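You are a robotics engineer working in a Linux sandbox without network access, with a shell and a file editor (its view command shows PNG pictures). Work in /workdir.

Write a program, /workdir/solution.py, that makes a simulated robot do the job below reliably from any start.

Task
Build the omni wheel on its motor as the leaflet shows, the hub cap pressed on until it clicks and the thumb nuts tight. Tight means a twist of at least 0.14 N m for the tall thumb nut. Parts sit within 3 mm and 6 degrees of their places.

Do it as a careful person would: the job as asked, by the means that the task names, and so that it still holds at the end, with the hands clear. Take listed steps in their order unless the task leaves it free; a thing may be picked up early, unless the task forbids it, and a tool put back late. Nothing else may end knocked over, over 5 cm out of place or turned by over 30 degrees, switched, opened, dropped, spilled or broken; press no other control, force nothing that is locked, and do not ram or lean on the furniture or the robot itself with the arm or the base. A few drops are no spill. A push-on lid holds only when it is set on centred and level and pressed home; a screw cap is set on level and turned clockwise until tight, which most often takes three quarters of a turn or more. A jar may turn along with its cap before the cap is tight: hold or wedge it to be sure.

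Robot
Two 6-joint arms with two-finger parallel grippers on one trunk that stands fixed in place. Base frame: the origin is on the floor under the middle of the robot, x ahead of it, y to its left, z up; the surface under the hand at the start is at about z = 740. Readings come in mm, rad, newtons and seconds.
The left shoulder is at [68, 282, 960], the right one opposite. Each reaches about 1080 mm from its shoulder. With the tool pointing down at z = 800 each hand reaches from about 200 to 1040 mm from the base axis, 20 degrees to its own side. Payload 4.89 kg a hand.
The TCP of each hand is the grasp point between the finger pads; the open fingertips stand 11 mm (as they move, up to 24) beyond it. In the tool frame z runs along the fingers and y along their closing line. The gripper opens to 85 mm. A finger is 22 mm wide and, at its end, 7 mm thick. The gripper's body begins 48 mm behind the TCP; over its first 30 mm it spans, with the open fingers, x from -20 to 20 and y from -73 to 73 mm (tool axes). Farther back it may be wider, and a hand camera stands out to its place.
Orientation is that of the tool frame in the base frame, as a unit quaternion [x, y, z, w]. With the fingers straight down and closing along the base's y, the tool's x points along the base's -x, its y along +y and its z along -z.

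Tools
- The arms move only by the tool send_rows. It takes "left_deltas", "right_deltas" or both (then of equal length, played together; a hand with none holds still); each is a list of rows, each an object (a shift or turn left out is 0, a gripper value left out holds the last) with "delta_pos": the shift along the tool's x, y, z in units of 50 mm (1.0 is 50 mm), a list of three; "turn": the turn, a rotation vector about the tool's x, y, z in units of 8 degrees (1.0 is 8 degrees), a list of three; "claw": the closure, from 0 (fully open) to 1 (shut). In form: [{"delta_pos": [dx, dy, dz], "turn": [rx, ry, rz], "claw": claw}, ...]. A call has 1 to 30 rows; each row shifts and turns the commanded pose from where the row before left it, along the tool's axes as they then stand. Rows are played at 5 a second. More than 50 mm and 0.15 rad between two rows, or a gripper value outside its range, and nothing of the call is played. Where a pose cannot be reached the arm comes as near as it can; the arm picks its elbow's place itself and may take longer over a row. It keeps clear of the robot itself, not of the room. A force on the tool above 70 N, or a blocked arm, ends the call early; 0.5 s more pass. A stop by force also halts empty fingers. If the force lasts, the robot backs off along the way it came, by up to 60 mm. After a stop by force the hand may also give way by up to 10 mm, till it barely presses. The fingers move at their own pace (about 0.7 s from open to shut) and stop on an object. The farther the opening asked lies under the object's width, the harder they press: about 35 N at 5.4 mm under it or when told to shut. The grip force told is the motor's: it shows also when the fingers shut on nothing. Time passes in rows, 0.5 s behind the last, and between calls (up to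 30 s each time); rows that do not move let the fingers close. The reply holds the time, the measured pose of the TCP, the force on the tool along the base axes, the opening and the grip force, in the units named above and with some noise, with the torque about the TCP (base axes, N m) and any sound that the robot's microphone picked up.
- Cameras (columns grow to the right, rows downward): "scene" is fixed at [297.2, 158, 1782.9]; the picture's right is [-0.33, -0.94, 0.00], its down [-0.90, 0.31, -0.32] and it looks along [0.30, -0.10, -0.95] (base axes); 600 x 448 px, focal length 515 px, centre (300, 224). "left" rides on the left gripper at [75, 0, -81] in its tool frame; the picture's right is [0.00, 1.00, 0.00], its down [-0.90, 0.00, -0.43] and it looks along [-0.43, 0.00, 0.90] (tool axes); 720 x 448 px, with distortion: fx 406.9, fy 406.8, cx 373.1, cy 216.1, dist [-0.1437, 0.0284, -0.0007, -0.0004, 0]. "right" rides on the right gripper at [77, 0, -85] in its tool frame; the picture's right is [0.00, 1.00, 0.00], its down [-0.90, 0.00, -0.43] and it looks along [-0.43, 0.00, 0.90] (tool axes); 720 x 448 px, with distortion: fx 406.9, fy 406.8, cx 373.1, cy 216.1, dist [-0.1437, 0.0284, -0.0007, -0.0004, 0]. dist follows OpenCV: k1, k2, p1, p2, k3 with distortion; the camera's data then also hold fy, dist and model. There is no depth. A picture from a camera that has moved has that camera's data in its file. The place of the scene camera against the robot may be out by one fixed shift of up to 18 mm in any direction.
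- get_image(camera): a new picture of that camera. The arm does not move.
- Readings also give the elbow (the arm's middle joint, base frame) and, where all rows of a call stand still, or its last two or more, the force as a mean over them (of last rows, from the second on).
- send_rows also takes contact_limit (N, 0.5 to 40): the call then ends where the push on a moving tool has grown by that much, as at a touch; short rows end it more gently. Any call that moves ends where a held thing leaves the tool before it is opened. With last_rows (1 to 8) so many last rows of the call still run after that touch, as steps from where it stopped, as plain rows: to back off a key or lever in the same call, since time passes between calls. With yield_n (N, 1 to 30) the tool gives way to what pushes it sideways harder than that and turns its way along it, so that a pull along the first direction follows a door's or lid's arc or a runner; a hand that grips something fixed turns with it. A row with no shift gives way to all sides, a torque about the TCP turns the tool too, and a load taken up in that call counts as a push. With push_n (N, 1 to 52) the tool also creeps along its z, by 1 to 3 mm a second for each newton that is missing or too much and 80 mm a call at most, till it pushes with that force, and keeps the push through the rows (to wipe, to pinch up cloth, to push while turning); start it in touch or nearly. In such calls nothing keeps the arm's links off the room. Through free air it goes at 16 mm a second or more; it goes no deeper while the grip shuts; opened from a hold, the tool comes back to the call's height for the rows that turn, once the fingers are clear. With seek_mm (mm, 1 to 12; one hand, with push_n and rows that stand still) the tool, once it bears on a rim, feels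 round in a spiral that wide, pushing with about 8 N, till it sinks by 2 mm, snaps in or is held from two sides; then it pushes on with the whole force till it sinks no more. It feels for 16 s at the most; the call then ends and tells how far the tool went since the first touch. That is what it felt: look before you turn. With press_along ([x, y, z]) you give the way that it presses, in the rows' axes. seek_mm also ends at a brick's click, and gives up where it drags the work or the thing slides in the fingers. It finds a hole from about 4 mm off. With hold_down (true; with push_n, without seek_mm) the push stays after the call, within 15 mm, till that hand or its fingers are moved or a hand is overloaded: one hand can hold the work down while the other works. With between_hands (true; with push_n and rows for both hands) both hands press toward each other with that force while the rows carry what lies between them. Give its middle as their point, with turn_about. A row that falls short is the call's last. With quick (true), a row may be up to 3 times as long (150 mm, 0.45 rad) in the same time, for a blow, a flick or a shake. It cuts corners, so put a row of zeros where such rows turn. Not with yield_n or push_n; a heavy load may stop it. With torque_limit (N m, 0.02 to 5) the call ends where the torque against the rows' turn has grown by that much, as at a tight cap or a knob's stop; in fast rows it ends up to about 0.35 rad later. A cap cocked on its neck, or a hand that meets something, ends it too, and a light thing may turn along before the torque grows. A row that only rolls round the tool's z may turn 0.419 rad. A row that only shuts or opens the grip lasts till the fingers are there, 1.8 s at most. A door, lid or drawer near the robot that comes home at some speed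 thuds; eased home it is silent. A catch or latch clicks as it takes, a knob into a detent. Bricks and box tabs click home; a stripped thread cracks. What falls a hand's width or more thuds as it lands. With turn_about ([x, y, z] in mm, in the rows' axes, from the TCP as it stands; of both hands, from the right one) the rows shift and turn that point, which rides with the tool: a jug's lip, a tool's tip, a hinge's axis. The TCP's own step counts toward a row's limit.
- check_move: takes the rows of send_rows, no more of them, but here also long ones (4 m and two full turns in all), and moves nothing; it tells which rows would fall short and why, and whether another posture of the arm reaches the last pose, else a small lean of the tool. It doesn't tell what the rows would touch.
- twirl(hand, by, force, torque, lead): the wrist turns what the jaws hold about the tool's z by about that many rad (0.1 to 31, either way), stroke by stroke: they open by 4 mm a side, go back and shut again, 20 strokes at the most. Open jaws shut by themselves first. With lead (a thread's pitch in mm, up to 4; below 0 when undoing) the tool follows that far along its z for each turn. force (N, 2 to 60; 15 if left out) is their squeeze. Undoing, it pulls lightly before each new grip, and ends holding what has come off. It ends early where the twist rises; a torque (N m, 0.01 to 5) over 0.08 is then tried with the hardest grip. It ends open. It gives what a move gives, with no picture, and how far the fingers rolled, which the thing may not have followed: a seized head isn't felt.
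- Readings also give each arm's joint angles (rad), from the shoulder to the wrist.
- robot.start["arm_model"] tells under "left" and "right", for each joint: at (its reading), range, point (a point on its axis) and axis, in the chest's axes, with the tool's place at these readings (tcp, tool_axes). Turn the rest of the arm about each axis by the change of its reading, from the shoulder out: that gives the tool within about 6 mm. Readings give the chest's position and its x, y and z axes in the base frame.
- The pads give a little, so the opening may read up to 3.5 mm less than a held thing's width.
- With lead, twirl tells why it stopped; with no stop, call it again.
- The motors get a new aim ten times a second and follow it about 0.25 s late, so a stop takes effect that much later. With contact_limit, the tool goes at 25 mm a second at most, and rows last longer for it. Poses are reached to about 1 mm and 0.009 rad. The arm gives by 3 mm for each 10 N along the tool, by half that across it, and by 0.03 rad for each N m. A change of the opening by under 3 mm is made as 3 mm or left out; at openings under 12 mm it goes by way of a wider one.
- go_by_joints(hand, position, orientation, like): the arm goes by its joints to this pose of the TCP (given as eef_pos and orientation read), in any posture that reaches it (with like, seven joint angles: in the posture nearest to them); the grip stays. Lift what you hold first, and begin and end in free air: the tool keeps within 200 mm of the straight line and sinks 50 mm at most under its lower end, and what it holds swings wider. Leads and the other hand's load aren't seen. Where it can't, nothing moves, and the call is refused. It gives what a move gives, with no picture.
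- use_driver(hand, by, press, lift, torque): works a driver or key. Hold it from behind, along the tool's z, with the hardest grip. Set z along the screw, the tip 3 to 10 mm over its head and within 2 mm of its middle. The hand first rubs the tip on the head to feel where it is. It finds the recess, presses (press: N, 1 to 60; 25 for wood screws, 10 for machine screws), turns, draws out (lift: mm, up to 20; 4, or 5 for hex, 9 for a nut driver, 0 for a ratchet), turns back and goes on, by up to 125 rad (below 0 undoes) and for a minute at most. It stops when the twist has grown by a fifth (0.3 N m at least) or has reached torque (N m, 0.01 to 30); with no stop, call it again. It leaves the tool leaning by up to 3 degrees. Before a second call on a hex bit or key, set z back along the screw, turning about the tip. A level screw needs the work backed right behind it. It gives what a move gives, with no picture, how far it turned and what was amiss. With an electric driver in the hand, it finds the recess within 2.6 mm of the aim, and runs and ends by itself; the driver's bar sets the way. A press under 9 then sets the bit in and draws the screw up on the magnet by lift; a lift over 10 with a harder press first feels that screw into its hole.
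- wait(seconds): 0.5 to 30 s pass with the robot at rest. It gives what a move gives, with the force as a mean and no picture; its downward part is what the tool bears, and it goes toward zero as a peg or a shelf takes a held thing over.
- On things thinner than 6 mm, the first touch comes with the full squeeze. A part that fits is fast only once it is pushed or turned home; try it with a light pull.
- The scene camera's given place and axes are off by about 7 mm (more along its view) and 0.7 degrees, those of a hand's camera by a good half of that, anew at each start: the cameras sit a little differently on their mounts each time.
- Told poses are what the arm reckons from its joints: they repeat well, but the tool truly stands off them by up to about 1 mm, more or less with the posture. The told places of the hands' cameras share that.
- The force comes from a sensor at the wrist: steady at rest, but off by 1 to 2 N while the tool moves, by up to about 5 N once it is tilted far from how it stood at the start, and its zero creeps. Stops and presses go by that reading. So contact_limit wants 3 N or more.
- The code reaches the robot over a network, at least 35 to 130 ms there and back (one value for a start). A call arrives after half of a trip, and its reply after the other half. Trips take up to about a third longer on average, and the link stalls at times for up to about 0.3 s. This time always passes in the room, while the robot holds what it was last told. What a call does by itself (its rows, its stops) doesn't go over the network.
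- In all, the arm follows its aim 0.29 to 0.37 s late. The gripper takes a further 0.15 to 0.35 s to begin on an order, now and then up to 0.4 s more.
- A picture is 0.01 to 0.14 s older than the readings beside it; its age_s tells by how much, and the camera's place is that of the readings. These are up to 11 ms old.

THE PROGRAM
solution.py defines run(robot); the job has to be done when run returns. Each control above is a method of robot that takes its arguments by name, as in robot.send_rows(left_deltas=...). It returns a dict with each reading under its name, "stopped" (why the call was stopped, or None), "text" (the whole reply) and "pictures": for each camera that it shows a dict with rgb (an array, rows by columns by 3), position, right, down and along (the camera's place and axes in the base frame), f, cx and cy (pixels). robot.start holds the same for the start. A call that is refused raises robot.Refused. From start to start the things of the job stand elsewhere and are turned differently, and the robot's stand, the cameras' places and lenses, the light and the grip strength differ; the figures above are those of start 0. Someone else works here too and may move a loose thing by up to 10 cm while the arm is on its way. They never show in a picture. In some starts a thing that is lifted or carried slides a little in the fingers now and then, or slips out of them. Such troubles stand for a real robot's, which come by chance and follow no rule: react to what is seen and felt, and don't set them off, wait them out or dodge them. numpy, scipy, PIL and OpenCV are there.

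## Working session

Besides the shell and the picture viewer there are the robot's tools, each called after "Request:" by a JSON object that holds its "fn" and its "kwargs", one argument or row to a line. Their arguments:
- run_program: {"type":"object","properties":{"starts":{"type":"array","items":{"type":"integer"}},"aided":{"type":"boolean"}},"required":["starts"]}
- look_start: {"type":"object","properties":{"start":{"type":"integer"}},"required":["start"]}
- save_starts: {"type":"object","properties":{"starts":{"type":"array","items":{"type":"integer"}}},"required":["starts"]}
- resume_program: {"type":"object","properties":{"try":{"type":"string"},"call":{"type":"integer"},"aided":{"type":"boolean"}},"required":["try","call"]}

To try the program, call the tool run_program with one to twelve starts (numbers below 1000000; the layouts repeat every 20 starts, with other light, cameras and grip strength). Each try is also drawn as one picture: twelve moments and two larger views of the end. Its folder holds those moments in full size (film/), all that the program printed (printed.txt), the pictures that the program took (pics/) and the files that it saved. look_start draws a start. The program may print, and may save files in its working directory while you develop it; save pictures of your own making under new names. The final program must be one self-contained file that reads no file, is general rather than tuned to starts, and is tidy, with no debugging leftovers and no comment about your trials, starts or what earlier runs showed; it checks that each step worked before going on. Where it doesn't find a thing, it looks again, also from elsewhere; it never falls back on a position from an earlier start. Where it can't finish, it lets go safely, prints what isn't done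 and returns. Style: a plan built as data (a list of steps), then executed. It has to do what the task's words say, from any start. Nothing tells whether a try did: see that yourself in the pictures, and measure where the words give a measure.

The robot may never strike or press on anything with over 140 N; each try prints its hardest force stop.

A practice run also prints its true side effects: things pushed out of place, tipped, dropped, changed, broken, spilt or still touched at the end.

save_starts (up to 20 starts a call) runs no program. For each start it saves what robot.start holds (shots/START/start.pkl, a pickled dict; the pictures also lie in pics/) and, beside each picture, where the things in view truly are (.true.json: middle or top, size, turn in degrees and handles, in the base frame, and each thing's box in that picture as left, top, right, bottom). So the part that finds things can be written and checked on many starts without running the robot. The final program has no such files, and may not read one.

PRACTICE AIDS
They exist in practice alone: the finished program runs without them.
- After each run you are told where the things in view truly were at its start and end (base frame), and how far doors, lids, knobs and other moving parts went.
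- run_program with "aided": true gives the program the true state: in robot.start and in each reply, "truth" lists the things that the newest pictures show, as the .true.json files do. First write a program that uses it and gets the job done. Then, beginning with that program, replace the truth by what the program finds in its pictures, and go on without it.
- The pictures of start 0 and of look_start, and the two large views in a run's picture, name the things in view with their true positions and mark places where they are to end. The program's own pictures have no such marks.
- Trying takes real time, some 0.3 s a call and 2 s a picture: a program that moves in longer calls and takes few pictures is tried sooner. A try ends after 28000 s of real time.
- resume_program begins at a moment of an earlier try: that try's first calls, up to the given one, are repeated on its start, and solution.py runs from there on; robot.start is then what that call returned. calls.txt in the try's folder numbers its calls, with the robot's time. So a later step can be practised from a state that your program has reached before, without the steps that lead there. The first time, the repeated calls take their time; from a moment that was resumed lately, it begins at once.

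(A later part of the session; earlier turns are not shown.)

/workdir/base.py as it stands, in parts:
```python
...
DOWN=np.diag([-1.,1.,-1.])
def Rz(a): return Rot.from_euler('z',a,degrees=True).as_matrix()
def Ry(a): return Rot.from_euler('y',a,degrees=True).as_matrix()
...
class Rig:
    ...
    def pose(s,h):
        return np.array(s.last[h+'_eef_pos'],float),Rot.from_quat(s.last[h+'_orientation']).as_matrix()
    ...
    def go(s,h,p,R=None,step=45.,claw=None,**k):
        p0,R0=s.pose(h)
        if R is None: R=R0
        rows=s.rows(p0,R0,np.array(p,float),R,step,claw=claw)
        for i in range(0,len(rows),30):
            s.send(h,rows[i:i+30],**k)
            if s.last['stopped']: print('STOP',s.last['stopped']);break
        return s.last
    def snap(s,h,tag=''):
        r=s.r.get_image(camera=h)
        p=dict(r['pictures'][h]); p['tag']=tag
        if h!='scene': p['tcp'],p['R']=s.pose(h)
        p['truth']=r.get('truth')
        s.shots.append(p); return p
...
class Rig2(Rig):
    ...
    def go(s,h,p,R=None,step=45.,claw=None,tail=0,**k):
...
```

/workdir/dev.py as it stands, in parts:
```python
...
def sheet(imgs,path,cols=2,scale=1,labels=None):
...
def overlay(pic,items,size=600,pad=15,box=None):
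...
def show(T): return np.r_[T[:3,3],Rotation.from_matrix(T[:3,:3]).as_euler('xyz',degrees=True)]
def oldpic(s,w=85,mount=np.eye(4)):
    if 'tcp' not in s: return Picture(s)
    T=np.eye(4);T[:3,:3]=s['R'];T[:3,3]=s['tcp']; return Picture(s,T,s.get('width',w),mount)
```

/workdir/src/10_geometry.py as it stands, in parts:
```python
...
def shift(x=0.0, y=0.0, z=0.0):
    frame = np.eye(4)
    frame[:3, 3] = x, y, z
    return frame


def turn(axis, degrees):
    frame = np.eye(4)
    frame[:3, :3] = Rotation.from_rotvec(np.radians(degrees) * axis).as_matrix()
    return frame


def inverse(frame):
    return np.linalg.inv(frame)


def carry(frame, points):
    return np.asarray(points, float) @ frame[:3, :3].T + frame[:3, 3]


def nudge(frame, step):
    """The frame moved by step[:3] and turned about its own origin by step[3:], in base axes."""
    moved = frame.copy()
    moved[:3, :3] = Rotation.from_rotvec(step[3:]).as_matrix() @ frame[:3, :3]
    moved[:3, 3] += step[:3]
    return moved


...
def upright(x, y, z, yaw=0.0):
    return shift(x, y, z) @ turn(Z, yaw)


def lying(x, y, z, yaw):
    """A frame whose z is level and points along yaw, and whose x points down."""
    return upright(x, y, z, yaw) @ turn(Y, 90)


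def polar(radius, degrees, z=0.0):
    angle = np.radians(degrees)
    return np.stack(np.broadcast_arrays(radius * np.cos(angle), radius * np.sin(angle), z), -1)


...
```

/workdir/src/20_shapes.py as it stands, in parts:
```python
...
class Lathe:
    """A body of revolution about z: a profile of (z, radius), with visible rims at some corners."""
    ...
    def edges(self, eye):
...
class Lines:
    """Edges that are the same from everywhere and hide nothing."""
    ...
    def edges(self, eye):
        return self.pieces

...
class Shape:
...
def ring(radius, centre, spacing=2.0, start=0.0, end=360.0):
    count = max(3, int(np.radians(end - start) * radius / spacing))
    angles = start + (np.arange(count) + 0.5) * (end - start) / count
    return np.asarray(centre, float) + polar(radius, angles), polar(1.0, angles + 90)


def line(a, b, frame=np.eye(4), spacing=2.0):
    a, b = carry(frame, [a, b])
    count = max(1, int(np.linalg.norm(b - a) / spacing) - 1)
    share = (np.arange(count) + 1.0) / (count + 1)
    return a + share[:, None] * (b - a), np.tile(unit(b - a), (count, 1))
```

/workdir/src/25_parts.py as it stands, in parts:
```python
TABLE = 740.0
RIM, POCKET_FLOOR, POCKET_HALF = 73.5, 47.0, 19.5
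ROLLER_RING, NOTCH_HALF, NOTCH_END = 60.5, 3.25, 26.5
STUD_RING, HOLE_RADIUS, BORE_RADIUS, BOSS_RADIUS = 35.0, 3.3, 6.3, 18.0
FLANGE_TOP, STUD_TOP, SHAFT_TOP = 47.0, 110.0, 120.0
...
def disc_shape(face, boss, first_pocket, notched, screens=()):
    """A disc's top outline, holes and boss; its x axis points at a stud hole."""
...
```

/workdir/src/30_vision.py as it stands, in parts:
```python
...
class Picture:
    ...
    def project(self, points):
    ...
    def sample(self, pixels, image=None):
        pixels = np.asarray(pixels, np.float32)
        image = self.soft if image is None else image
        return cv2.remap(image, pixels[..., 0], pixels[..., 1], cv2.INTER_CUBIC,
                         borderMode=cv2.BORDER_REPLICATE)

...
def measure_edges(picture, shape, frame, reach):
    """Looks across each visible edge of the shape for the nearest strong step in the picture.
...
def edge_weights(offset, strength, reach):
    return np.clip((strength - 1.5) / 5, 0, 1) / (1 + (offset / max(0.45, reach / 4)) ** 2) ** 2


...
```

View /workdir/tmp/a.png

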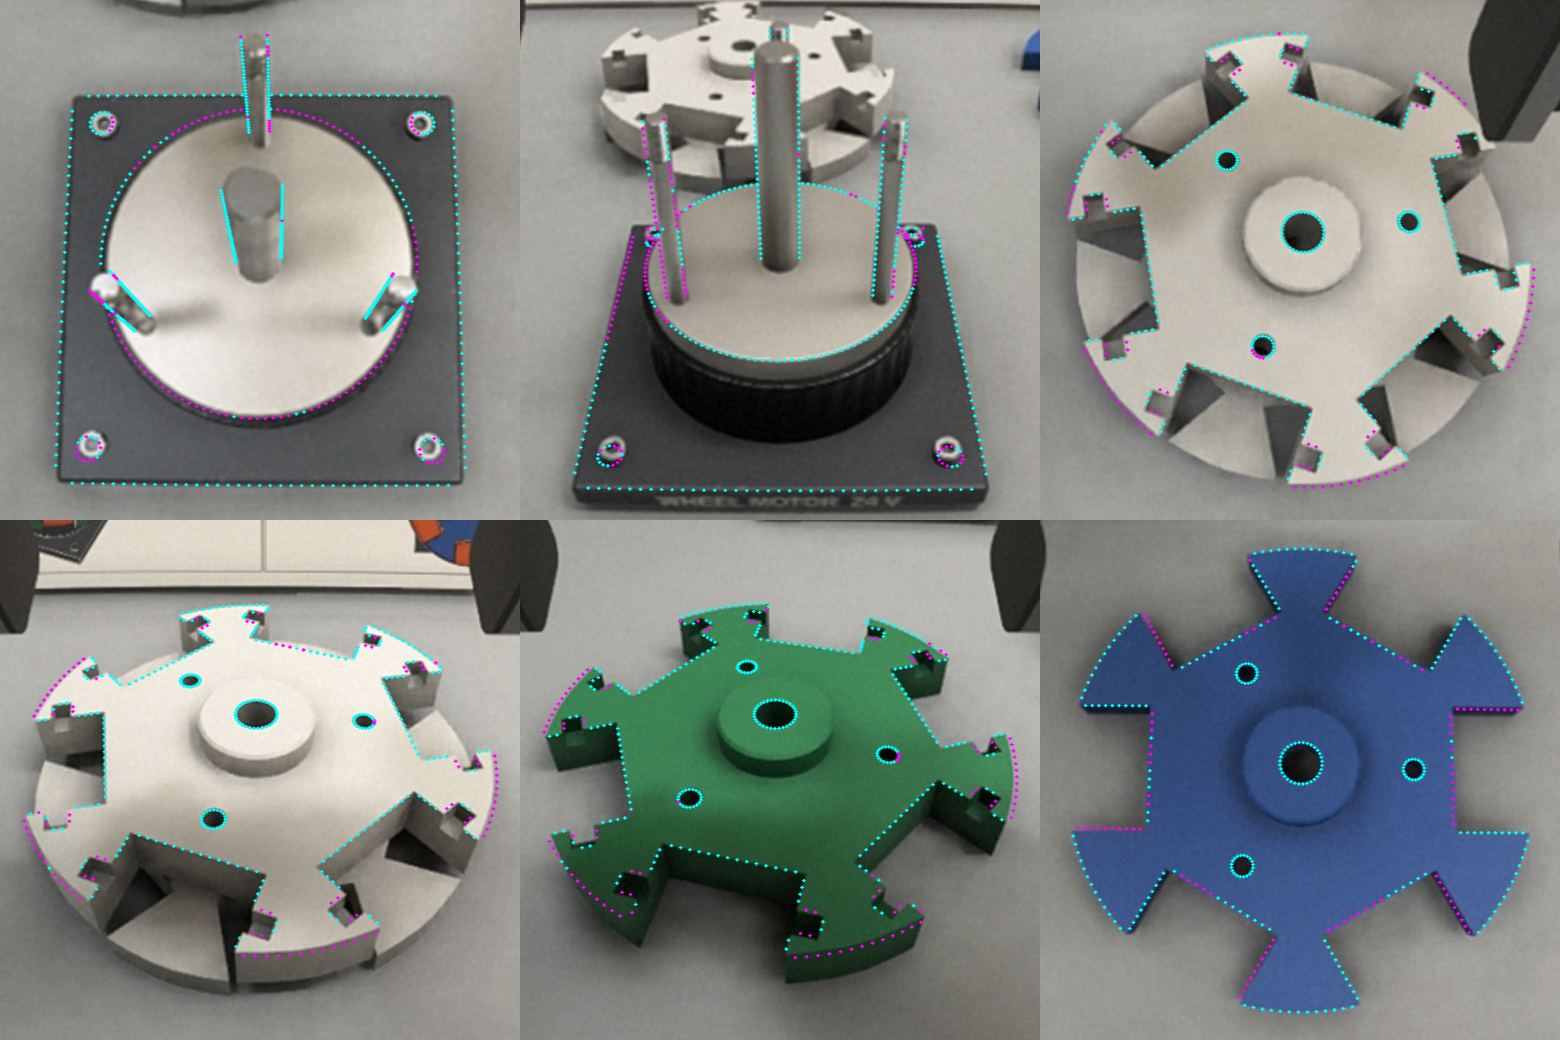

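```bash
cd /workdir; cat > ex4.py <<'EOF'
def run(robot):
    g=Rig2(robot)
    def view(h,t,dist,yaw,pitch,tag):
        R=Rz(yaw)@Ry(-(pitch-25.5))@DOWN
        cam=np.array(t,float)-R@np.array([-0.4304,0,0.9027])*dist
        p=cam-R@np.array([76,0,-83.])
        g.go(h,p,R,tail=2)
        err=np.linalg.norm(g.pose(h)[0]-p)
        if err>2: print(tag,yaw,pitch,'short',err)
        s=g.snap(h,tag); s['hand']=h
    g.go('left',[450,520,1050],DOWN)
    def around(h,t,tag,d,yaws):
        g.go(h,[t[0]-40,t[1],950],DOWN)
        for i,y in enumerate(yaws):
            view(h,t,d,y,(25.5,40,15)[i%3],tag)
        g.go(h,[t[0]-40,t[1],950],DOWN)
    around('right',(605,40,800),'motor',230,(-90,-60,-30,0,30,60,90,120,0))
    around('right',(771,60,765),'white',210,(0,30,60,90,-40))
    around('right',(793,-162,755),'blue',190,(0,30,60,90,-40,-80))
    around('right',(564,-176,758),'roller',165,(0,-45,-90,45,90,90))
    around('right',(422,-114,750),'nut',165,(0,-45,-90,45,90,0))
    around('right',(776,-325,747),'cap',165,(0,-45,45))
    g.go('right',[450,-520,1050],DOWN)
    around('left',(605,40,800),'motor',230,(90,60,30,0,-30,-60,-90,-120,0))
    around('left',(720,260,755),'green',190,(0,30,60,-90,-40,-80))
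    around('left',(771,60,765),'white',210,(0,-30,-60))
    pickle.dump(g.shots,open('shots.pkl','wb'))
EOF
cat base.py ex4.py > solution.py
```

```text
(no output)
```

Request:
{"fn": "run_program", "kwargs": {
  "starts": [0]
}}

```text
start 0: the program ran to its end; ended at 187 s after 126 calls; force stops 0; side effects: none; picture: runs/005_start0/film.png
truly, at the start (base frame, mm): wheel disc middle [720.0, 260.0, 753.0], turned -74.0 degrees; wheel disc middle [771.0, 60.0, 758.0], turned -170.0 degrees; wheel disc middle [793.0, -162.0, 750.0], turned 180.0 degrees; wheel roller middle [420.0, 277.0, 758.0], turned 124.0 degrees; wheel roller middle [452.0, 229.0, 758.0], turned 124.0 degrees; wheel roller middle [484.0, 182.0, 758.0], turned 124.0 degrees; wheel roller middle [490.0, 324.0, 758.0], turned 124.0 degrees; wheel roller middle [522.0, 277.0, 758.0], turned 124.0 degrees; wheel roller middle [554.0, 229.0, 758.0], turned 124.0 degrees; wheel roller middle [566.0, -119.0, 758.0], turned 87.0 degrees; wheel roller middle [564.0, -176.0, 758.0], turned 87.0 degrees; wheel roller middle [561.0, -233.0, 758.0], turned 87.0 degrees; wheel roller middle [650.0, -122.0, 758.0], turned 87.0 degrees; wheel roller middle [647.0, -179.0, 758.0], turned 87.0 degrees; wheel roller middle [645.0, -236.0, 758.0], turned 87.0 degrees; hub cap middle [776.0, -325.0, 747.0], turned 1.0 degrees
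truly, at the end (base frame, mm): wheel disc middle [720.0, 260.0, 753.0], turned -74.0 degrees; wheel disc middle [771.0, 60.0, 758.0], turned -170.0 degrees; wheel disc middle [793.0, -162.0, 750.0], turned 180.0 degrees; wheel roller middle [420.0, 277.0, 758.0], turned 124.0 degrees; wheel roller middle [452.0, 229.0, 758.0], turned 124.0 degrees; wheel roller middle [484.0, 182.0, 758.0], turned 124.0 degrees; wheel roller middle [490.0, 324.0, 758.0], turned 124.0 degrees; wheel roller middle [522.0, 277.0, 758.0], turned 124.0 degrees; wheel roller middle [554.0, 229.0, 758.0], turned 124.0 degrees; wheel roller middle [566.0, -119.0, 758.0], turned 87.0 degrees; wheel roller middle [564.0, -176.0, 758.0], turned 87.0 degrees; wheel roller middle [561.0, -233.0, 758.0], turned 87.0 degrees; wheel roller middle [650.0, -122.0, 758.0], turned 87.0 degrees; wheel roller middle [647.0, -179.0, 758.0], turned 87.0 degrees; wheel roller middle [645.0, -236.0, 758.0], turned 87.0 degrees; hub cap middle [776.0, -325.0, 747.0], turned 1.0 degrees
nut 0 15 short 2.0985723307049398
cap 0 25.5 short 2.0072932645730046
cap -45 40 short 2.353854333396326
cap 45 15 short 2.2982962946977357
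```

```bash
cd /workdir; cat > t2.py <<'EOF'
from dev import *
from base import Rz,Ry,DOWN
S=pickle.load(open('runs/005_start0/shots.pkl','rb'))
plan=[((605,40,800),230,(-90,-60,-30,0,30,60,90,120,0)),((771,60,765),210,(0,30,60,90,-40)),((793,-162,755),190,(0,30,60,90,-40,-80)),((564,-176,758),165,(0,-45,-90,45,90,90)),((422,-114,750),165,(0,-45,-90,45,90,0)),((776,-325,747),165,(0,-45,45)),((605,40,800),230,(90,60,30,0,-30,-60,-90,-120,0)),((720,260,755),190,(0,30,60,-90,-40,-80)),((771,60,765),210,(0,-30,-60))]
k=0
for t,d,ys in plan:
    for i,y in enumerate(ys):
        R=Rz(y)@Ry(-((25.5,40,15)[i%3]-25.5))@DOWN
        p=np.array(t,float)-R@np.array([-0.4304,0,0.9027])*d-R@np.array([76,0,-83.])
        s=S[k];k+=1
        pic=oldpic(s)
        print(k-1,s['tag'],y,s['tcp']-p,np.degrees(Rotation.from_matrix(s['R']@R.T).as_rotvec()),'mount',show(inverse(pic.tool)@pic.told),s['age_s'])
EOF
python3 t2.py
```

```text
0 motor -90 [-0.4  -0.09 -0.02] [ 0.08 -0.08 -0.08] mount [ 77.62   0.01 -83.69 -25.54   0.02  90.01] 0.026
1 motor -60 [-0.37 -0.4   0.31] [ 0.03  0.02 -0.01] mount [ 77.64   0.65 -83.96 -25.5   -0.02  90.08] 0.044
2 motor -30 [-0.49 -0.25  0.18] [-0.07 -0.03  0.2 ] mount [ 77.02   0.49 -83.63 -25.57   0.06  90.05] 0.028
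3 motor 0 [-0.21  0.    0.48] [0.   0.   0.11] mount [ 76.7    0.55 -83.3  -25.48  -0.01  90.03] 0.024
4 motor 30 [-0.2  -0.17  0.41] [-0.2   0.06 -0.13] mount [ 76.61   1.13 -83.8  -25.46  -0.12  90.07] 0.031
5 motor 60 [-1.25 -0.49 -0.32] [-0.01 -0.03  0.04] mount [ 76.29   0.33 -83.6  -25.52   0.05  90.1 ] 0.026
6 motor 90 [-0.3  -0.01  0.28] [-0.08 -0.24 -0.16] mount [ 76.12   0.03 -83.59 -25.46   0.07  90.02] 0.035
7 motor 120 [-0.43 -0.3   0.61] [ 0.19 -0.16  0.22] mount [ 76.46  -0.23 -83.44 -25.44   0.01  90.1 ] 0.029
8 motor 0 [-0.4   0.1   0.08] [-0.1   0.05  0.12] mount [ 76.74   0.86 -83.76 -25.58  -0.04  90.04] 0.025
9 white 0 [-0.32  0.    0.23] [-0.11  0.11  0.23] mount [ 76.86   0.84 -83.55 -25.57  -0.03  90.09] 0.034
10 white 30 [-0.83 -0.2   0.33] [ 0.05 -0.12  0.14] mount [ 76.9    0.76 -83.63 -25.51   0.    90.01] 0.018
11 white 60 [-1.04  0.13  0.2 ] [0.19 0.09 0.12] mount [ 76.02   0.37 -83.88 -25.44  -0.03  90.13] 0.026
12 white 90 [-0.6   0.28  0.43] [ 0.08 -0.24  0.08] mount [ 76.18   0.25 -83.71 -25.51  -0.05  90.07] 0.031
13 white -40 [-0.89 -0.    0.03] [-0.01 -0.03  0.17] mount [ 77.51   0.76 -83.83 -25.46  -0.05  90.08] 0.03
14 blue 0 [-0.62  0.1   0.39] [-0.11  0.    0.  ] mount [ 77.1    0.53 -83.5  -25.53  -0.03  90.05] 0.028
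15 blue 30 [-0.16 -0.22  0.55] [-0.25 -0.2  -0.12] mount [ 76.71   0.93 -83.97 -25.39  -0.04  90.01] 0.046
16 blue 60 [-1.13 -0.25  0.42] [0.04 0.14 0.28] mount [ 75.83   0.51 -83.85 -25.48  -0.06  90.1 ] 0.03
17 blue 90 [-0.2  -0.22  0.59] [-0.08 -0.08  0.08] mount [ 75.82  -0.31 -83.89 -25.42  -0.    89.99] 0.039
18 blue -40 [-0.84  0.16  0.45] [-0.23  0.04  0.15] mount [ 77.53   0.78 -83.87 -25.55  -0.05  90.06] 0.047
19 blue -80 [-0.21  0.09 -0.08] [-0.22 -0.14  0.17] mount [ 77.64   0.12 -83.82 -25.51  -0.02  90.03] 0.041
20 roller 0 [-0.78  0.    0.55] [-0.11  0.11  0.  ] mount [ 77.07   0.93 -83.55 -25.52   0.04  90.01] 0.031
21 roller -45 [-1.14  0.24  0.61] [ 0.02 -0.06 -0.05] mount [ 77.56   0.75 -83.74 -25.45  -0.04  90.08] 0.048
22 roller -90 [-0.8   0.42  0.77] [-0.28 -0.02  0.24] mount [ 77.31  -0.2  -83.3  -25.54   0.04  90.09] 0.018
23 roller 45 [-0.72  0.28  0.85] [ 0.06  0.15 -0.23] mount [ 75.97   0.84 -83.92 -25.43  -0.07  90.02] 0.026
24 roller 90 [-0.5   0.29  0.61] [-0.12  0.25 -0.05] mount [ 76.12   0.19 -83.62 -25.42  -0.05  89.99] 0.02
25 roller 90 [-0.9   0.48  0.67] [-0.13 -0.1  -0.15] mount [ 75.97  -0.02 -83.82 -25.36  -0.    89.97] 0.039
26 nut 0 [-1.28  0.1   0.55] [-0.23  0.11 -0.11] mount [ 76.87   0.91 -83.75 -25.54   0.02  89.98] 0.049
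27 nut -45 [-1.34  0.14  0.41] [-0.03  0.08 -0.18] mount [ 77.41   0.46 -83.8  -25.52   0.03  90.06] 0.043
28 nut -90 [-1.3   0.82  1.17] [-0.12  0.33 -0.05] mount [ 77.22  -0.21 -83.55 -25.53   0.06  90.06] 0.026
29 nut 45 [-1.22  0.18  0.85] [-0.47 -0.07 -0.23] mount [ 75.86   0.49 -83.53 -25.44  -0.01  90.02] 0.034
30 nut 90 [-1.1   0.59  1.21] [-0.45  0.1  -0.15] mount [ 76.38  -0.04 -83.64 -25.56   0.    90.08] 0.018
31 nut 0 [-1.72 -0.3   1.17] [-0.12  0.05 -0.1 ] mount [ 76.66   0.78 -83.88 -25.49   0.03  89.95] 0.03
32 cap 0 [-1.98  0.3   0.05] [-0.23  0.34 -0.11] mount [ 77.1    0.61 -83.64 -25.56   0.03  90.  ] 0.022
33 cap -45 [-2.34 -0.26  0.11] [-0.05  0.1   0.07] mount [ 77.7    0.71 -83.77 -25.54   0.01  90.08] 0.049
34 cap 45 [-2.26 -0.16  0.37] [-0.23  0.21 -0.22] mount [ 76.27   0.38 -83.88 -25.55  -0.02  89.99] 0.028
35 motor 90 [-0.2  -0.11  0.28] [-0.   -0.16 -0.32] mount [ 75.1    0.45 -80.9  -25.44  -0.04  89.97] 0.037
36 motor 60 [ 0.03 -0.3   0.11] [-0.08  0.12  0.01] mount [ 75.21   0.78 -81.2  -25.47  -0.04  89.97] 0.031
37 motor 30 [0.11 0.15 0.48] [-0.27 -0.    0.05] mount [ 75.73   0.55 -80.71 -25.51  -0.07  90.  ] 0.049
38 motor 0 [-0.31  0.1   0.38] [ 0.11 -0.11  0.11] mount [ 75.84   0.11 -80.95 -25.49  -0.07  90.02] 0.035
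39 motor -30 [-0.    0.07  0.51] [-0.1   0.13 -0.17] mount [ 75.5   -0.52 -81.19 -25.44  -0.02  90.03] 0.019
40 motor -60 [-0.25 -0.21 -0.02] [ 0.01 -0.02 -0.19] mount [ 75.6   -0.4  -80.88 -25.48  -0.04  89.99] 0.037
41 motor -90 [0.3  0.11 0.88] [ 0.08 -0.08  0.16] mount [ 74.92  -0.77 -80.8  -25.5    0.05  90.14] 0.022
42 motor -120 [0.07 0.3  0.81] [-0.1  -0.23  0.14] mount [ 74.79  -0.69 -80.86 -25.51   0.02  89.96] 0.03
43 motor 0 [ 0.1  -0.1   0.48] [-0.25  0.17 -0.21] mount [ 76.1   -0.02 -80.91 -25.5    0.06  90.1 ] 0.026
44 green 0 [ 0.48 -0.1   0.09] [ 0.    0.34 -0.34] mount [ 75.79   0.25 -80.85 -25.52  -0.06  89.96] 0.043
45 green 30 [ 0.74 -0.32  0.05] [-0.17 -0.05 -0.13] mount [ 75.6    0.34 -81.14 -25.41  -0.02  89.98] 0.028
46 green 60 [ 0.37 -0.05  0.32] [0.19 0.08 0.02] mount [ 75.43   0.74 -80.93 -25.48  -0.09  90.12] 0.032
47 green -90 [ 0.8  -0.08  0.79] [ 0.    0.   -0.16] mount [ 75.1   -0.91 -81.   -25.53   0.05  90.03] 0.039
48 green -40 [ 0.76 -0.14  1.15] [-0.21 -0.11 -0.46] mount [ 75.8   -0.15 -81.12 -25.46  -0.01  89.99] 0.022
49 green -80 [ 0.49 -0.11  0.92] [-0.32 -0.02 -0.3 ] mount [ 75.44  -0.66 -80.83 -25.54   0.04  89.98] 0.049
50 white 0 [ 0.38 -0.3   0.33] [-0.11  0.23  0.  ] mount [ 76.02   0.04 -81.   -25.58  -0.    90.04] 0.034
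51 white -30 [ 0.37 -0.1   0.93] [0.09 0.09 0.11] mount [ 75.82  -0.47 -81.16 -25.58  -0.01  90.04] 0.028
52 white -60 [-0.14 -0.23  0.8 ] [-0.19  0.07  0.04] mount [ 75.42  -0.67 -80.95 -25.48  -0.06  90.02] 0.022
```

```bash
cd /workdir; cat > t2.py <<'EOF'
from dev import *
S=pickle.load(open('runs/005_start0/shots.pkl','rb'))
for h in ('right','left'):
    P=np.array([s['tcp'] for s in S if s['hand']==h])
    z=np.exp(2j*np.pi*P).mean(0); print(h,np.abs(z),np.angle(z)/2/np.pi)
    pics=[oldpic(s) for s in S if s['hand']==h]
    A=np.concatenate([np.c_[p.tool[:3,:3],np.eye(3)] for p in pics]); b=np.concatenate([p.told[:3,3]-p.tool[:3,3] for p in pics])
    x=np.linalg.lstsq(A,b,rcond=None)[0]; print(x,(A@x-b).reshape(-1,3).std(0))
    C=np.array([p.told[:3,3]-p.told[:3,:3]@ (turn(Z,90)@turn(X,-25.5))[:3,:3].T@x[:3] for p in pics])
    z=np.exp(2j*np.pi*C).mean(0); print(h,np.abs(z),np.angle(z)/2/np.pi)
    M=(turn(Z,90)@turn(X,-25.5))[:3,:3]
    print(np.array([Rotation.from_matrix(p.told[:3,:3]@M.T).as_euler('xyz',degrees=True) for p in pics])[:10])
EOF
python3 t2.py
```

```text
right [0.19 0.31 0.16] [-0.31 -0.11 -0.24]
[ 76.82   0.03 -84.53  -0.04   0.78  -0.85] [0.16 0.18 0.15]
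right [0.12 0.21 0.15] [-0.37 -0.26 -0.33]
[[ 179.89   -0.04   89.9 ]
 [-180.     14.47  119.91]
 [ 180.    -10.37  150.14]
 [-179.99   -0.02 -179.92]
 [-179.75   14.3  -150.16]
 [-180.    -10.47 -120.07]
 [-179.83   -0.12  -90.18]
 [-179.79   14.52  -59.82]
 [-179.85  -10.47 -179.93]
 [-179.86   -0.05 -179.86]]
left [0.17 0.28 0.17] [-0.35 -0.15  0.3 ]
[ 75.1   -0.01 -80.67  -0.75   0.08   0.29] [0.12 0.15 0.09]
left [0.17 0.34 0.24] [ 0.1  -0.14 -0.41]
[[-179.8    -0.06  -90.3 ]
 [ 179.98   14.34 -119.98]
 [-179.69  -10.62 -150.  ]
 [ 179.95    0.11 -179.9 ]
 [-179.83   14.37  149.84]
 [-179.98  -10.51  119.83]
 [ 179.87   -0.08   90.03]
 [ 179.74   14.49   60.11]
 [-179.78  -10.66  179.65]
 [-179.94   -0.32  179.69]]
```

```bash
cd /workdir; cat > bundle.py <<'EOF'
from dev import *
from scipy.spatial import cKDTree
S=pickle.load(open('runs/005_start0/shots.pkl','rb'))
D=dict(RIM=73.5,FLOOR=47.3,HALF=19.5,RING=60.5,NH=3.25,NE=26.5,SR=35,HR=3.3,BR=6.3,gf=17,gb=26,wf=27,wb=36,bf=12,bb=21,
 plate=60,pz=12,bolt=50,boltr=3.6,boltz=15,fr=42,fz=47,shr=6,str_=2.8,sht=120,shtr=4.8,MSR=35,stt=110,sttr=2.2,
 rr=13,re=10.5,rl=19,ar=2.75,al=26,cr=12,ct=13.5,ctr=10,nfr=10,nft=3,nw=6.5,nh=12,nhr=11,nl=16)
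def disc(d,face,boss,first,notched):
    g=globals(); import dev
    for k,n in dict(RIM='RIM',FLOOR='POCKET_FLOOR',HALF='POCKET_HALF',RING='ROLLER_RING',NH='NOTCH_HALF',NE='NOTCH_END',SR='STUD_RING',HR='HOLE_RADIUS',BR='BORE_RADIUS').items(): setattr(dev,n,d[k])
    return disc_shape(face,boss,first,notched)
def make(tag,d):
    if tag=='green': return disc(d,d['gf'],d['gb'],30,True)
    if tag=='white': return disc(d,d['wf'],d['wb'],0,True)
    if tag=='blue': return disc(d,d['bf'],d['bb'],0,False)
    if tag=='motor':
        return Shape(Lines(*[line((d['plate'],-58,d['pz']),(d['plate'],58,d['pz']),turn(Z,a),3) for a in (0,90,180,270)]),
          Lines(*[ring(d['boltr'],polar(d['bolt']*2**.5,a,d['boltz']),1.5) for a in (45,135,225,315)]),
          Lathe([(12,44),(40,44),(40.01,d['fr']),(d['fz'],d['fr'])],[3],sides=False),
          Lathe([(47,d['shr']),(118,d['shr']),(d['sht'],d['shtr'])],[2]),*[Lathe([(47,d['str_']),(108,d['str_']),(d['stt'],d['sttr'])],[2],polar(d['MSR'],a)) for a in STUD_ANGLES])
    if tag=='roller': return Shape(Lathe([(z*d['rl'], d['rr']-z*z*(d['rr']-d['re'])) for z in np.linspace(-1,1,9)],[0,8],spacing=1.2),Lathe([(-d['al'],d['ar']),(d['al'],d['ar'])],[0,1],spacing=1.2))
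    if tag=='cap': return Shape(Lathe([(0,d['cr']),(11.5,d['cr']),(d['ct'],d['ctr'])],[0,2],spacing=1.2))
    if tag=='nut':
        l=d['nl']; return Shape(Lathe([(-l,d['nfr']),(-l+d['nft'],d['nfr']),(-l+d['nft']+.01,d['nw']),(l-d['nh']-.01,d['nw']),(l-d['nh'],d['nhr']),(l,d['nhr'])],[0,1,4,5],spacing=1.2))
uses=dict(motor='plate pz bolt boltr boltz fr fz shr str_ sht shtr MSR stt sttr',green='RIM FLOOR HALF RING NH NE SR HR BR gf gb',white='RIM FLOOR HALF RING NH NE SR HR BR wf wb',blue='RIM FLOOR HALF SR HR BR bf bb',roller='rr re rl ar al',cap='cr ct ctr',nut='nfr nft nw nh nhr nl')
O=dict(motor=upright(605,40,740,0),white=upright(771,60,740,-80),green=upright(720,260,740,16),blue=upright(793,-162,740,-90.5),roller=lying(564,-176,758,-3),cap=upright(776,-325,740),nut=lying(422,-114,750.5,79)@turn(Y,-2))
names=list(D); tags=list(O)
mount={'left':np.eye(4),'right':np.eye(4)}; mv={h:np.zeros(6) for h in mount}
pics=[oldpic(s) for s in S]; pv=np.zeros((len(S),6)); D0=dict(D); O0=dict(O)
def expm(v): return nudge(np.eye(4),v)
n0=len(names); n1=n0+6*len(tags); n2=n1+12; N=n2+6*len(S)
r=np.radians
for it,reach in enumerate((12,10,8,8,6,6,4,4,3,3,2,2,2,2,2)):
    H=np.zeros((N,N)); b=np.zeros(N); res=[]
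    shapes={t:make(t,D) for t in tags}
    pert={t:{k:make(t,{**D,k:D[k]+0.002}) for k in uses[t].split()} for t in tags}
    for i,(s,p) in enumerate(zip(S,pics)):
        h=s['hand']; t=s['tag']
        p.frame=nudge(p.told@expm(mv[h]),pv[i])
        P,sl,off,st=measure_edges(p,shapes[t],O[t],reach)
        w=edge_weights(off,st,reach*1.5); res.append(off[st>4])
        J=np.zeros((len(P),N)); eye=carry(inverse(O[t]),p.eye); L=carry(inverse(O[t]),P)
        if it>=3:
          for k,sh in pert[t].items():
            Q=np.concatenate([pc[0] for m in sh.members for pc in m.edges(eye)])
            dd,ix=cKDTree(Q).query(L); dP=(Q[ix]-L)/0.002; dP[dd>0.02]=0
            J[:,names.index(k)]=np.einsum('ij,ij->i',sl,dP@O[t][:3,:3].T)
        o=n0+6*tags.index(t); J[:,o:o+6]=np.c_[sl,np.cross(P-O[t][:3,3],sl)]
        c=-np.c_[sl,np.cross(P-p.eye,sl)]
        J[:,n2+6*i:n2+6*i+6]=c
        o=n1+(6 if h=='left' else 0); J[:,o:o+6]=np.c_[c[:,:3]@p.frame[:3,:3],c[:,3:]@p.frame[:3,:3]]
        H+=(J.T*w)@J; b+=(J.T*w)@off
    sig=np.r_[[2.0]*n0,np.concatenate([[9,9,.01 if t in('motor','green','white','blue','cap') else 3,r(.01),r(.01),r(9)] if t!='nut' else [9,9,3,r(3),r(3),r(9)] for t in tags]),[5,5,5,r(1),r(1),r(1)]*2,[.3,.3,.3,r(.04),r(.04),r(.04)]*len(S)]
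    cur=np.r_[[D[k]-D0[k] for k in names],np.concatenate([gap(O0[t],O[t]) for t in tags]),mv['right'],mv['left'],pv.ravel()]
    x=np.linalg.solve(H+np.diag(1/sig**2),b-cur/sig**2)
    for j,k in enumerate(names): D[k]+=x[j]
    for j,t in enumerate(tags): O[t]=nudge(O[t],x[n0+6*j:n0+6*j+6])
    mv['right']+=x[n1:n1+6]; mv['left']+=x[n1+6:n2]; pv+=x[n2:].reshape(-1,6)
    print(it,np.median(np.abs(np.concatenate(res))))
print({k:round(float(v),2) for k,v in D.items()})
for t in tags: print(t,show(O[t]))
for h in mv: print(h,mv[h][:3],np.degrees(mv[h][3:]))
for i,s in enumerate(S): print(i,s['tag'],pv[i,:3],np.degrees(pv[i,3:]))
pickle.dump((D,O,mv,pv),open('tmp/bundle.pkl','wb'))
sheet([overlay(pics[i],[(make(S[i]['tag'],D),O[S[i]['tag']])],400) for i in (1,3,10,15,45,20,22,24,26,27,30,33)],'tmp/a.png',4)
EOF
python3 bundle.py
```

```text
0 3.2606567391037955
1 1.11673559318659
2 0.6931673531661466
3 0.6210619076707219
4 0.20820991388846066
5 0.17709346414309604
6 0.16746821857192398
7 0.15741326897141317
8 0.15233476683615005
9 0.14678717407712052
10 0.1421820396324593
11 0.1340097310504416
12 0.12516473284102556
13 0.12092819216540643
14 0.12134015586951023
{'RIM': 72.3, 'FLOOR': 46.85, 'HALF': 19.65, 'RING': 61.07, 'NH': 3.26, 'NE': 26.21, 'SR': 34.48, 'HR': 3.23, 'BR': 6.14, 'gf': 16.66, 'gb': 25.56, 'wf': 27.0, 'wb': 35.9, 'bf': 11.38, 'bb': 20.34, 'plate': 61.21, 'pz': 9.39, 'bolt': 49.4, 'boltr': 3.78, 'boltz': 15.72, 'fr': 41.16, 'fz': 45.35, 'shr': 5.86, 'str_': 2.79, 'sht': 118.68, 'shtr': 4.91, 'MSR': 34.54, 'stt': 108.83, 'sttr': 2.81, 'rr': 12.83, 're': 10.38, 'rl': 18.34, 'ar': 0.99, 'al': 25.38, 'cr': 11.7, 'ct': 12.66, 'ctr': 9.87, 'nfr': 9.34, 'nft': 2.51, 'nw': 6.25, 'nh': 10.34, 'nhr': 10.47, 'nl': 15.48}
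motor [604.67  40.23 740.    -0.     0.    -0.02]
white [770.99  60.33 740.     0.    -0.   -79.84]
green [719.85 260.32 740.     0.     0.    16.03]
blue [ 792.56 -161.08  740.     -0.     -0.    -90.35]
roller [ 563.31 -174.97  757.25 -179.8    90.    177.57]
cap [ 775.17 -324.54  740.      0.      0.     -0.02]
nut [ 422.06 -113.41  749.7    -0.24   87.32   78.54]
left [  1.05   2.53 -10.28] [ 0.4  -0.21  0.31]
right [0.09 1.18 1.2 ] [-0.12  0.46 -0.1 ]
0 motor [-0.17 -0.19 -0.01] [-0.01  0.01 -0.  ]
1 motor [-0.28 -0.32 -0.04] [-0.01  0.   -0.01]
2 motor [-0.2  -0.12 -0.05] [ 0.01  0.01 -0.  ]
3 motor [-0.13 -0.06 -0.02] [ 0.01 -0.    0.  ]
4 motor [ 0.18 -0.08 -0.01] [-0.01 -0.    0.  ]
5 motor [-0.29 -0.09  0.15] [-0.01  0.02 -0.01]
6 motor [-0.27  0.05  0.03] [-0.    0.    0.01]
7 motor [-0.37 -0.04  0.25] [ 0.   -0.    0.01]
8 motor [-0.29 -0.34 -0.09] [-0.01 -0.   -0.  ]
9 white [-0.27 -0.1  -0.05] [-0.01  0.02  0.  ]
10 white [ 0.21 -0.04  0.08] [-0.   -0.01 -0.  ]
11 white [-0.32 -0.17  0.08] [-0.01  0.02  0.  ]
12 white [-0.27  0.1  -0.01] [0.01 0.01 0.01]
13 white [ 0.07 -0.29  0.05] [-0.01 -0.   -0.02]
14 blue [0.07 0.13 0.14] [ 0.   -0.01 -0.  ]
15 blue [ 0.24  0.03 -0.  ] [ 0.   -0.01  0.  ]
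16 blue [-0.04 -0.06  0.06] [-0.01 -0.    0.  ]
17 blue [-0.2  -0.16 -0.12] [-0.01  0.01  0.01]
18 blue [-0.01 -0.05 -0.03] [ 0. -0. -0.]
19 blue [-0.06  0.11 -0.03] [ 0.01  0.01 -0.  ]
20 roller [ 0.13 -0.11  0.12] [-0.01 -0.01 -0.  ]
21 roller [-0.06  0.06  0.12] [-0.   -0.    0.01]
22 roller [ 0.07  0.06 -0.09] [ 0. -0. -0.]
23 roller [-0.06 -0.19  0.05] [-0.01 -0.   -0.  ]
24 roller [-0.06  0.1  -0.15] [-0.  0.  0.]
25 roller [-0.04  0.08 -0.04] [ 0.  0. -0.]
26 nut [-0.01 -0.18 -0.02] [-0.01  0.   -0.  ]
27 nut [ 0.23  0.07 -0.08] [ 0.   -0.01  0.01]
28 nut [ 0.06  0.15 -0.03] [ 0.01 -0.    0.  ]
29 nut [-0.07 -0.04  0.08] [-0.  0. -0.]
30 nut [-0.05  0.05  0.16] [0.01 0.   0.  ]
31 nut [-0.16 -0.05 -0.11] [-0.    0.01 -0.  ]
32 cap [ 0.15  0.07 -0.02] [ 0.   -0.01  0.  ]
33 cap [ 0.1  -0.23  0.25] [-0.01 -0.01 -0.  ]
34 cap [-0.25  0.16  0.02] [0.01 0.01 0.  ]
35 motor [0.28 0.17 0.06] [ 0.01 -0.02 -0.01]
36 motor [ 0.25  0.13 -0.05] [-0.    0.   -0.02]
37 motor [0.26 0.15 0.07] [ 0.02 -0.02 -0.  ]
38 motor [ 0.2  -0.   -0.02] [ 0.   -0.02  0.  ]
39 motor [ 0.06  0.2  -0.1 ] [ 0.02 -0.    0.01]
40 motor [ 0.   -0.05  0.14] [0.01 0.01 0.  ]
41 motor [0.17 0.38 0.04] [0.03 0.   0.  ]
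42 motor [ 0.26  0.36 -0.16] [ 0.03 -0.01  0.01]
43 motor [ 0.35 -0.14 -0.05] [ 0.01 -0.04 -0.01]
44 green [ 0.   -0.18  0.16] [-0.01 -0.01  0.  ]
45 green [-0.01 -0.15 -0.03] [-0.   -0.   -0.02]
46 green [ 0.15 -0.03  0.01] [-0.   -0.01  0.  ]
47 green [0.1  0.16 0.02] [ 0.01 -0.    0.  ]
48 green [-0.17  0.12 -0.09] [0.   0.01 0.  ]
49 green [-0.07  0.09 -0.06] [ 0.01  0.01 -0.  ]
50 white [ 0.26  0.1  -0.01] [ 0.   -0.02  0.01]
51 white [ 0.14  0.19 -0.04] [ 0.01 -0.    0.01]
52 white [ 0.19  0.21 -0.1 ] [ 0.01 -0.01  0.01]
```

View /workdir/tmp/a.png

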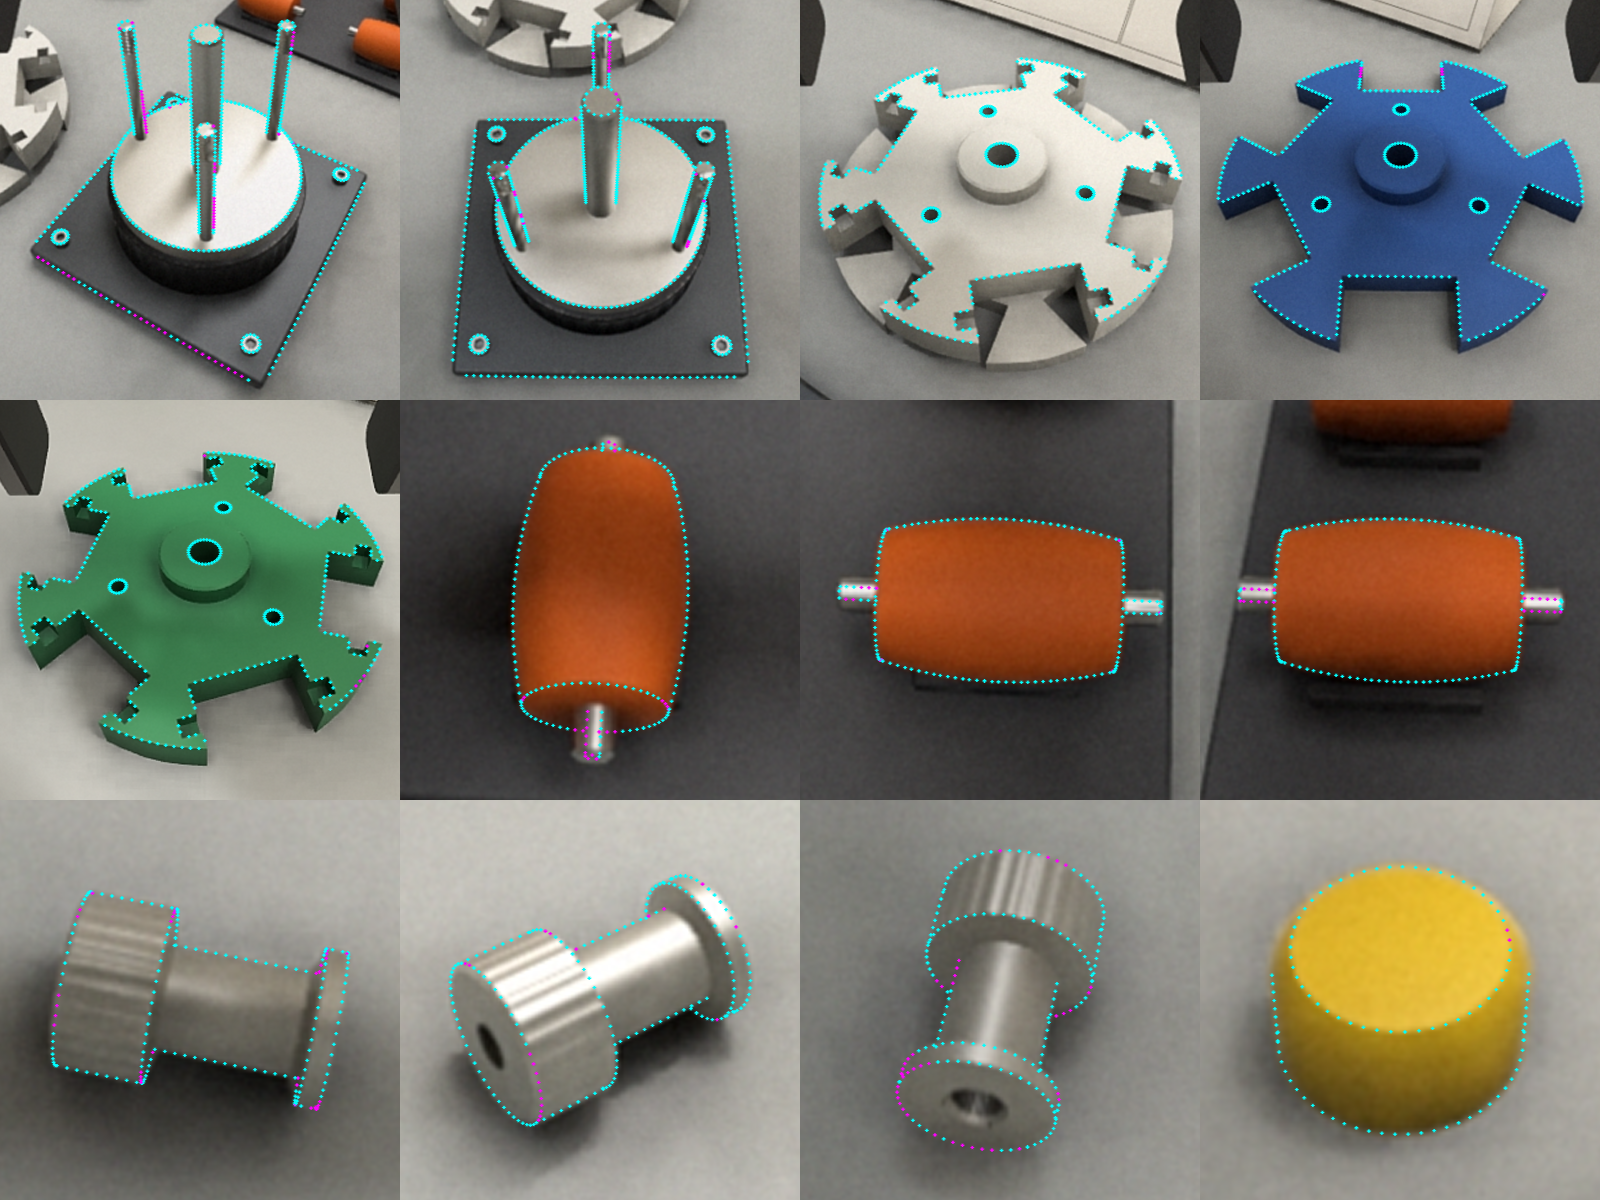

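```bash
cd /workdir; sed -i 's/    cur=np.r_\[\[D/    for k in ("SR","MSR","bolt","ar"): sig[names.index(k)]=0.001\n    cur=np.r_[[D/; s/ar=2.75/ar=2.5/; s/RING=60.5/RING=62/; s/plate=60,pz=12/plate=62,pz=10/' bundle.py; python3 bundle.py | sed -n 15,25p
cat > t3.py <<'EOF'
from dev import *
S=pickle.load(open('runs/005_start0/shots.pkl','rb'))
D,O,mv,pv=pickle.load(open('tmp/bundle.pkl','rb'))
def pic(i):
    p=oldpic(S[i]); p.frame=nudge(p.told@nudge(np.eye(4),mv[S[i]['hand']]),pv[i]); return p
def plane(p,T,half,res):
    t=np.arange(-half,half+1e-6,res); a,b=np.meshgrid(t,t)
    im=np.clip(p.sample(p.project(carry(T,np.stack([a,-b,0*a],-1))),p.rgb),0,255).astype(np.uint8)
    o=im.copy()
    for k in np.arange(-half,half+.01,2):
        q=int(round((k+half)/res)); c=(255,0,255) if abs(k)<1e-6 else (0,255,255)
        cv2.line(o,(q,0),(q,len(t)),c,1); cv2.line(o,(0,q),(len(t),q),c,1)
    return cv2.addWeighted(im,.85,o,.15,0)
ims=[]
W=O['white']
ims.append(plane(pic(10),W@turn(Z,-120)@shift(62,26.6,27.4)@turn(X,90),12,.05))
ims.append(plane(pic(10),W@turn(Z,-120)@shift(62,20,27.4)@turn(X,90),12,.05))
ims.append(plane(pic(10),W@turn(Z,0)@shift(62,-20,27.4)@turn(Z,180)@turn(X,90),12,.05))
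ims.append(plane(pic(21),O['roller']@shift(0,0,26)@turn(Z,90),12,.05))
ims.append(plane(pic(20),O['roller']@shift(0,0,26)@turn(Z,90),12,.05))
ims.append(plane(pic(30),O['nut']@shift(0,0,-16)@turn(Z,90),12,.05))
sheet(ims,'tmp/b.png',3)
EOF
python3 t3.py
```

```text
14 0.12386373699684988
{'RIM': 73.39, 'FLOOR': 47.56, 'HALF': 19.95, 'RING': 61.99, 'NH': 3.31, 'NE': 26.61, 'SR': 35.0, 'HR': 3.28, 'BR': 6.23, 'gf': 16.73, 'gb': 25.76, 'wf': 26.82, 'wb': 35.85, 'bf': 11.38, 'bb': 20.46, 'plate': 62.01, 'pz': 8.68, 'bolt': 50.0, 'boltr': 3.82, 'boltz': 15.21, 'fr': 41.69, 'fz': 45.16, 'shr': 5.94, 'str_': 2.82, 'sht': 119.42, 'shtr': 4.98, 'MSR': 35.0, 'stt': 109.44, 'sttr': 2.85, 'rr': 13.06, 're': 10.56, 'rl': 18.67, 'ar': 2.5, 'al': 25.67, 'cr': 11.9, 'ct': 12.85, 'ctr': 10.03, 'nfr': 9.51, 'nft': 2.57, 'nw': 6.36, 'nh': 10.51, 'nhr': 10.65, 'nl': 15.75}
motor [604.68  40.24 740.    -0.     0.    -0.02]
white [771.08  60.32 740.     0.    -0.   -79.84]
green [719.83 260.33 740.     0.     0.    16.03]
blue [ 792.54 -161.07  740.     -0.     -0.    -90.35]
roller [ 563.29 -174.96  757.22 -179.79   90.    177.6 ]
cap [ 775.15 -324.52  740.      0.      0.     -0.02]
nut [ 422.08 -113.42  749.67   -0.24   87.3    78.55]
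left [  1.05   2.54 -13.32] [ 0.39 -0.21  0.31]
right [ 0.09  1.15 -1.73] [-0.13  0.46 -0.11]
```

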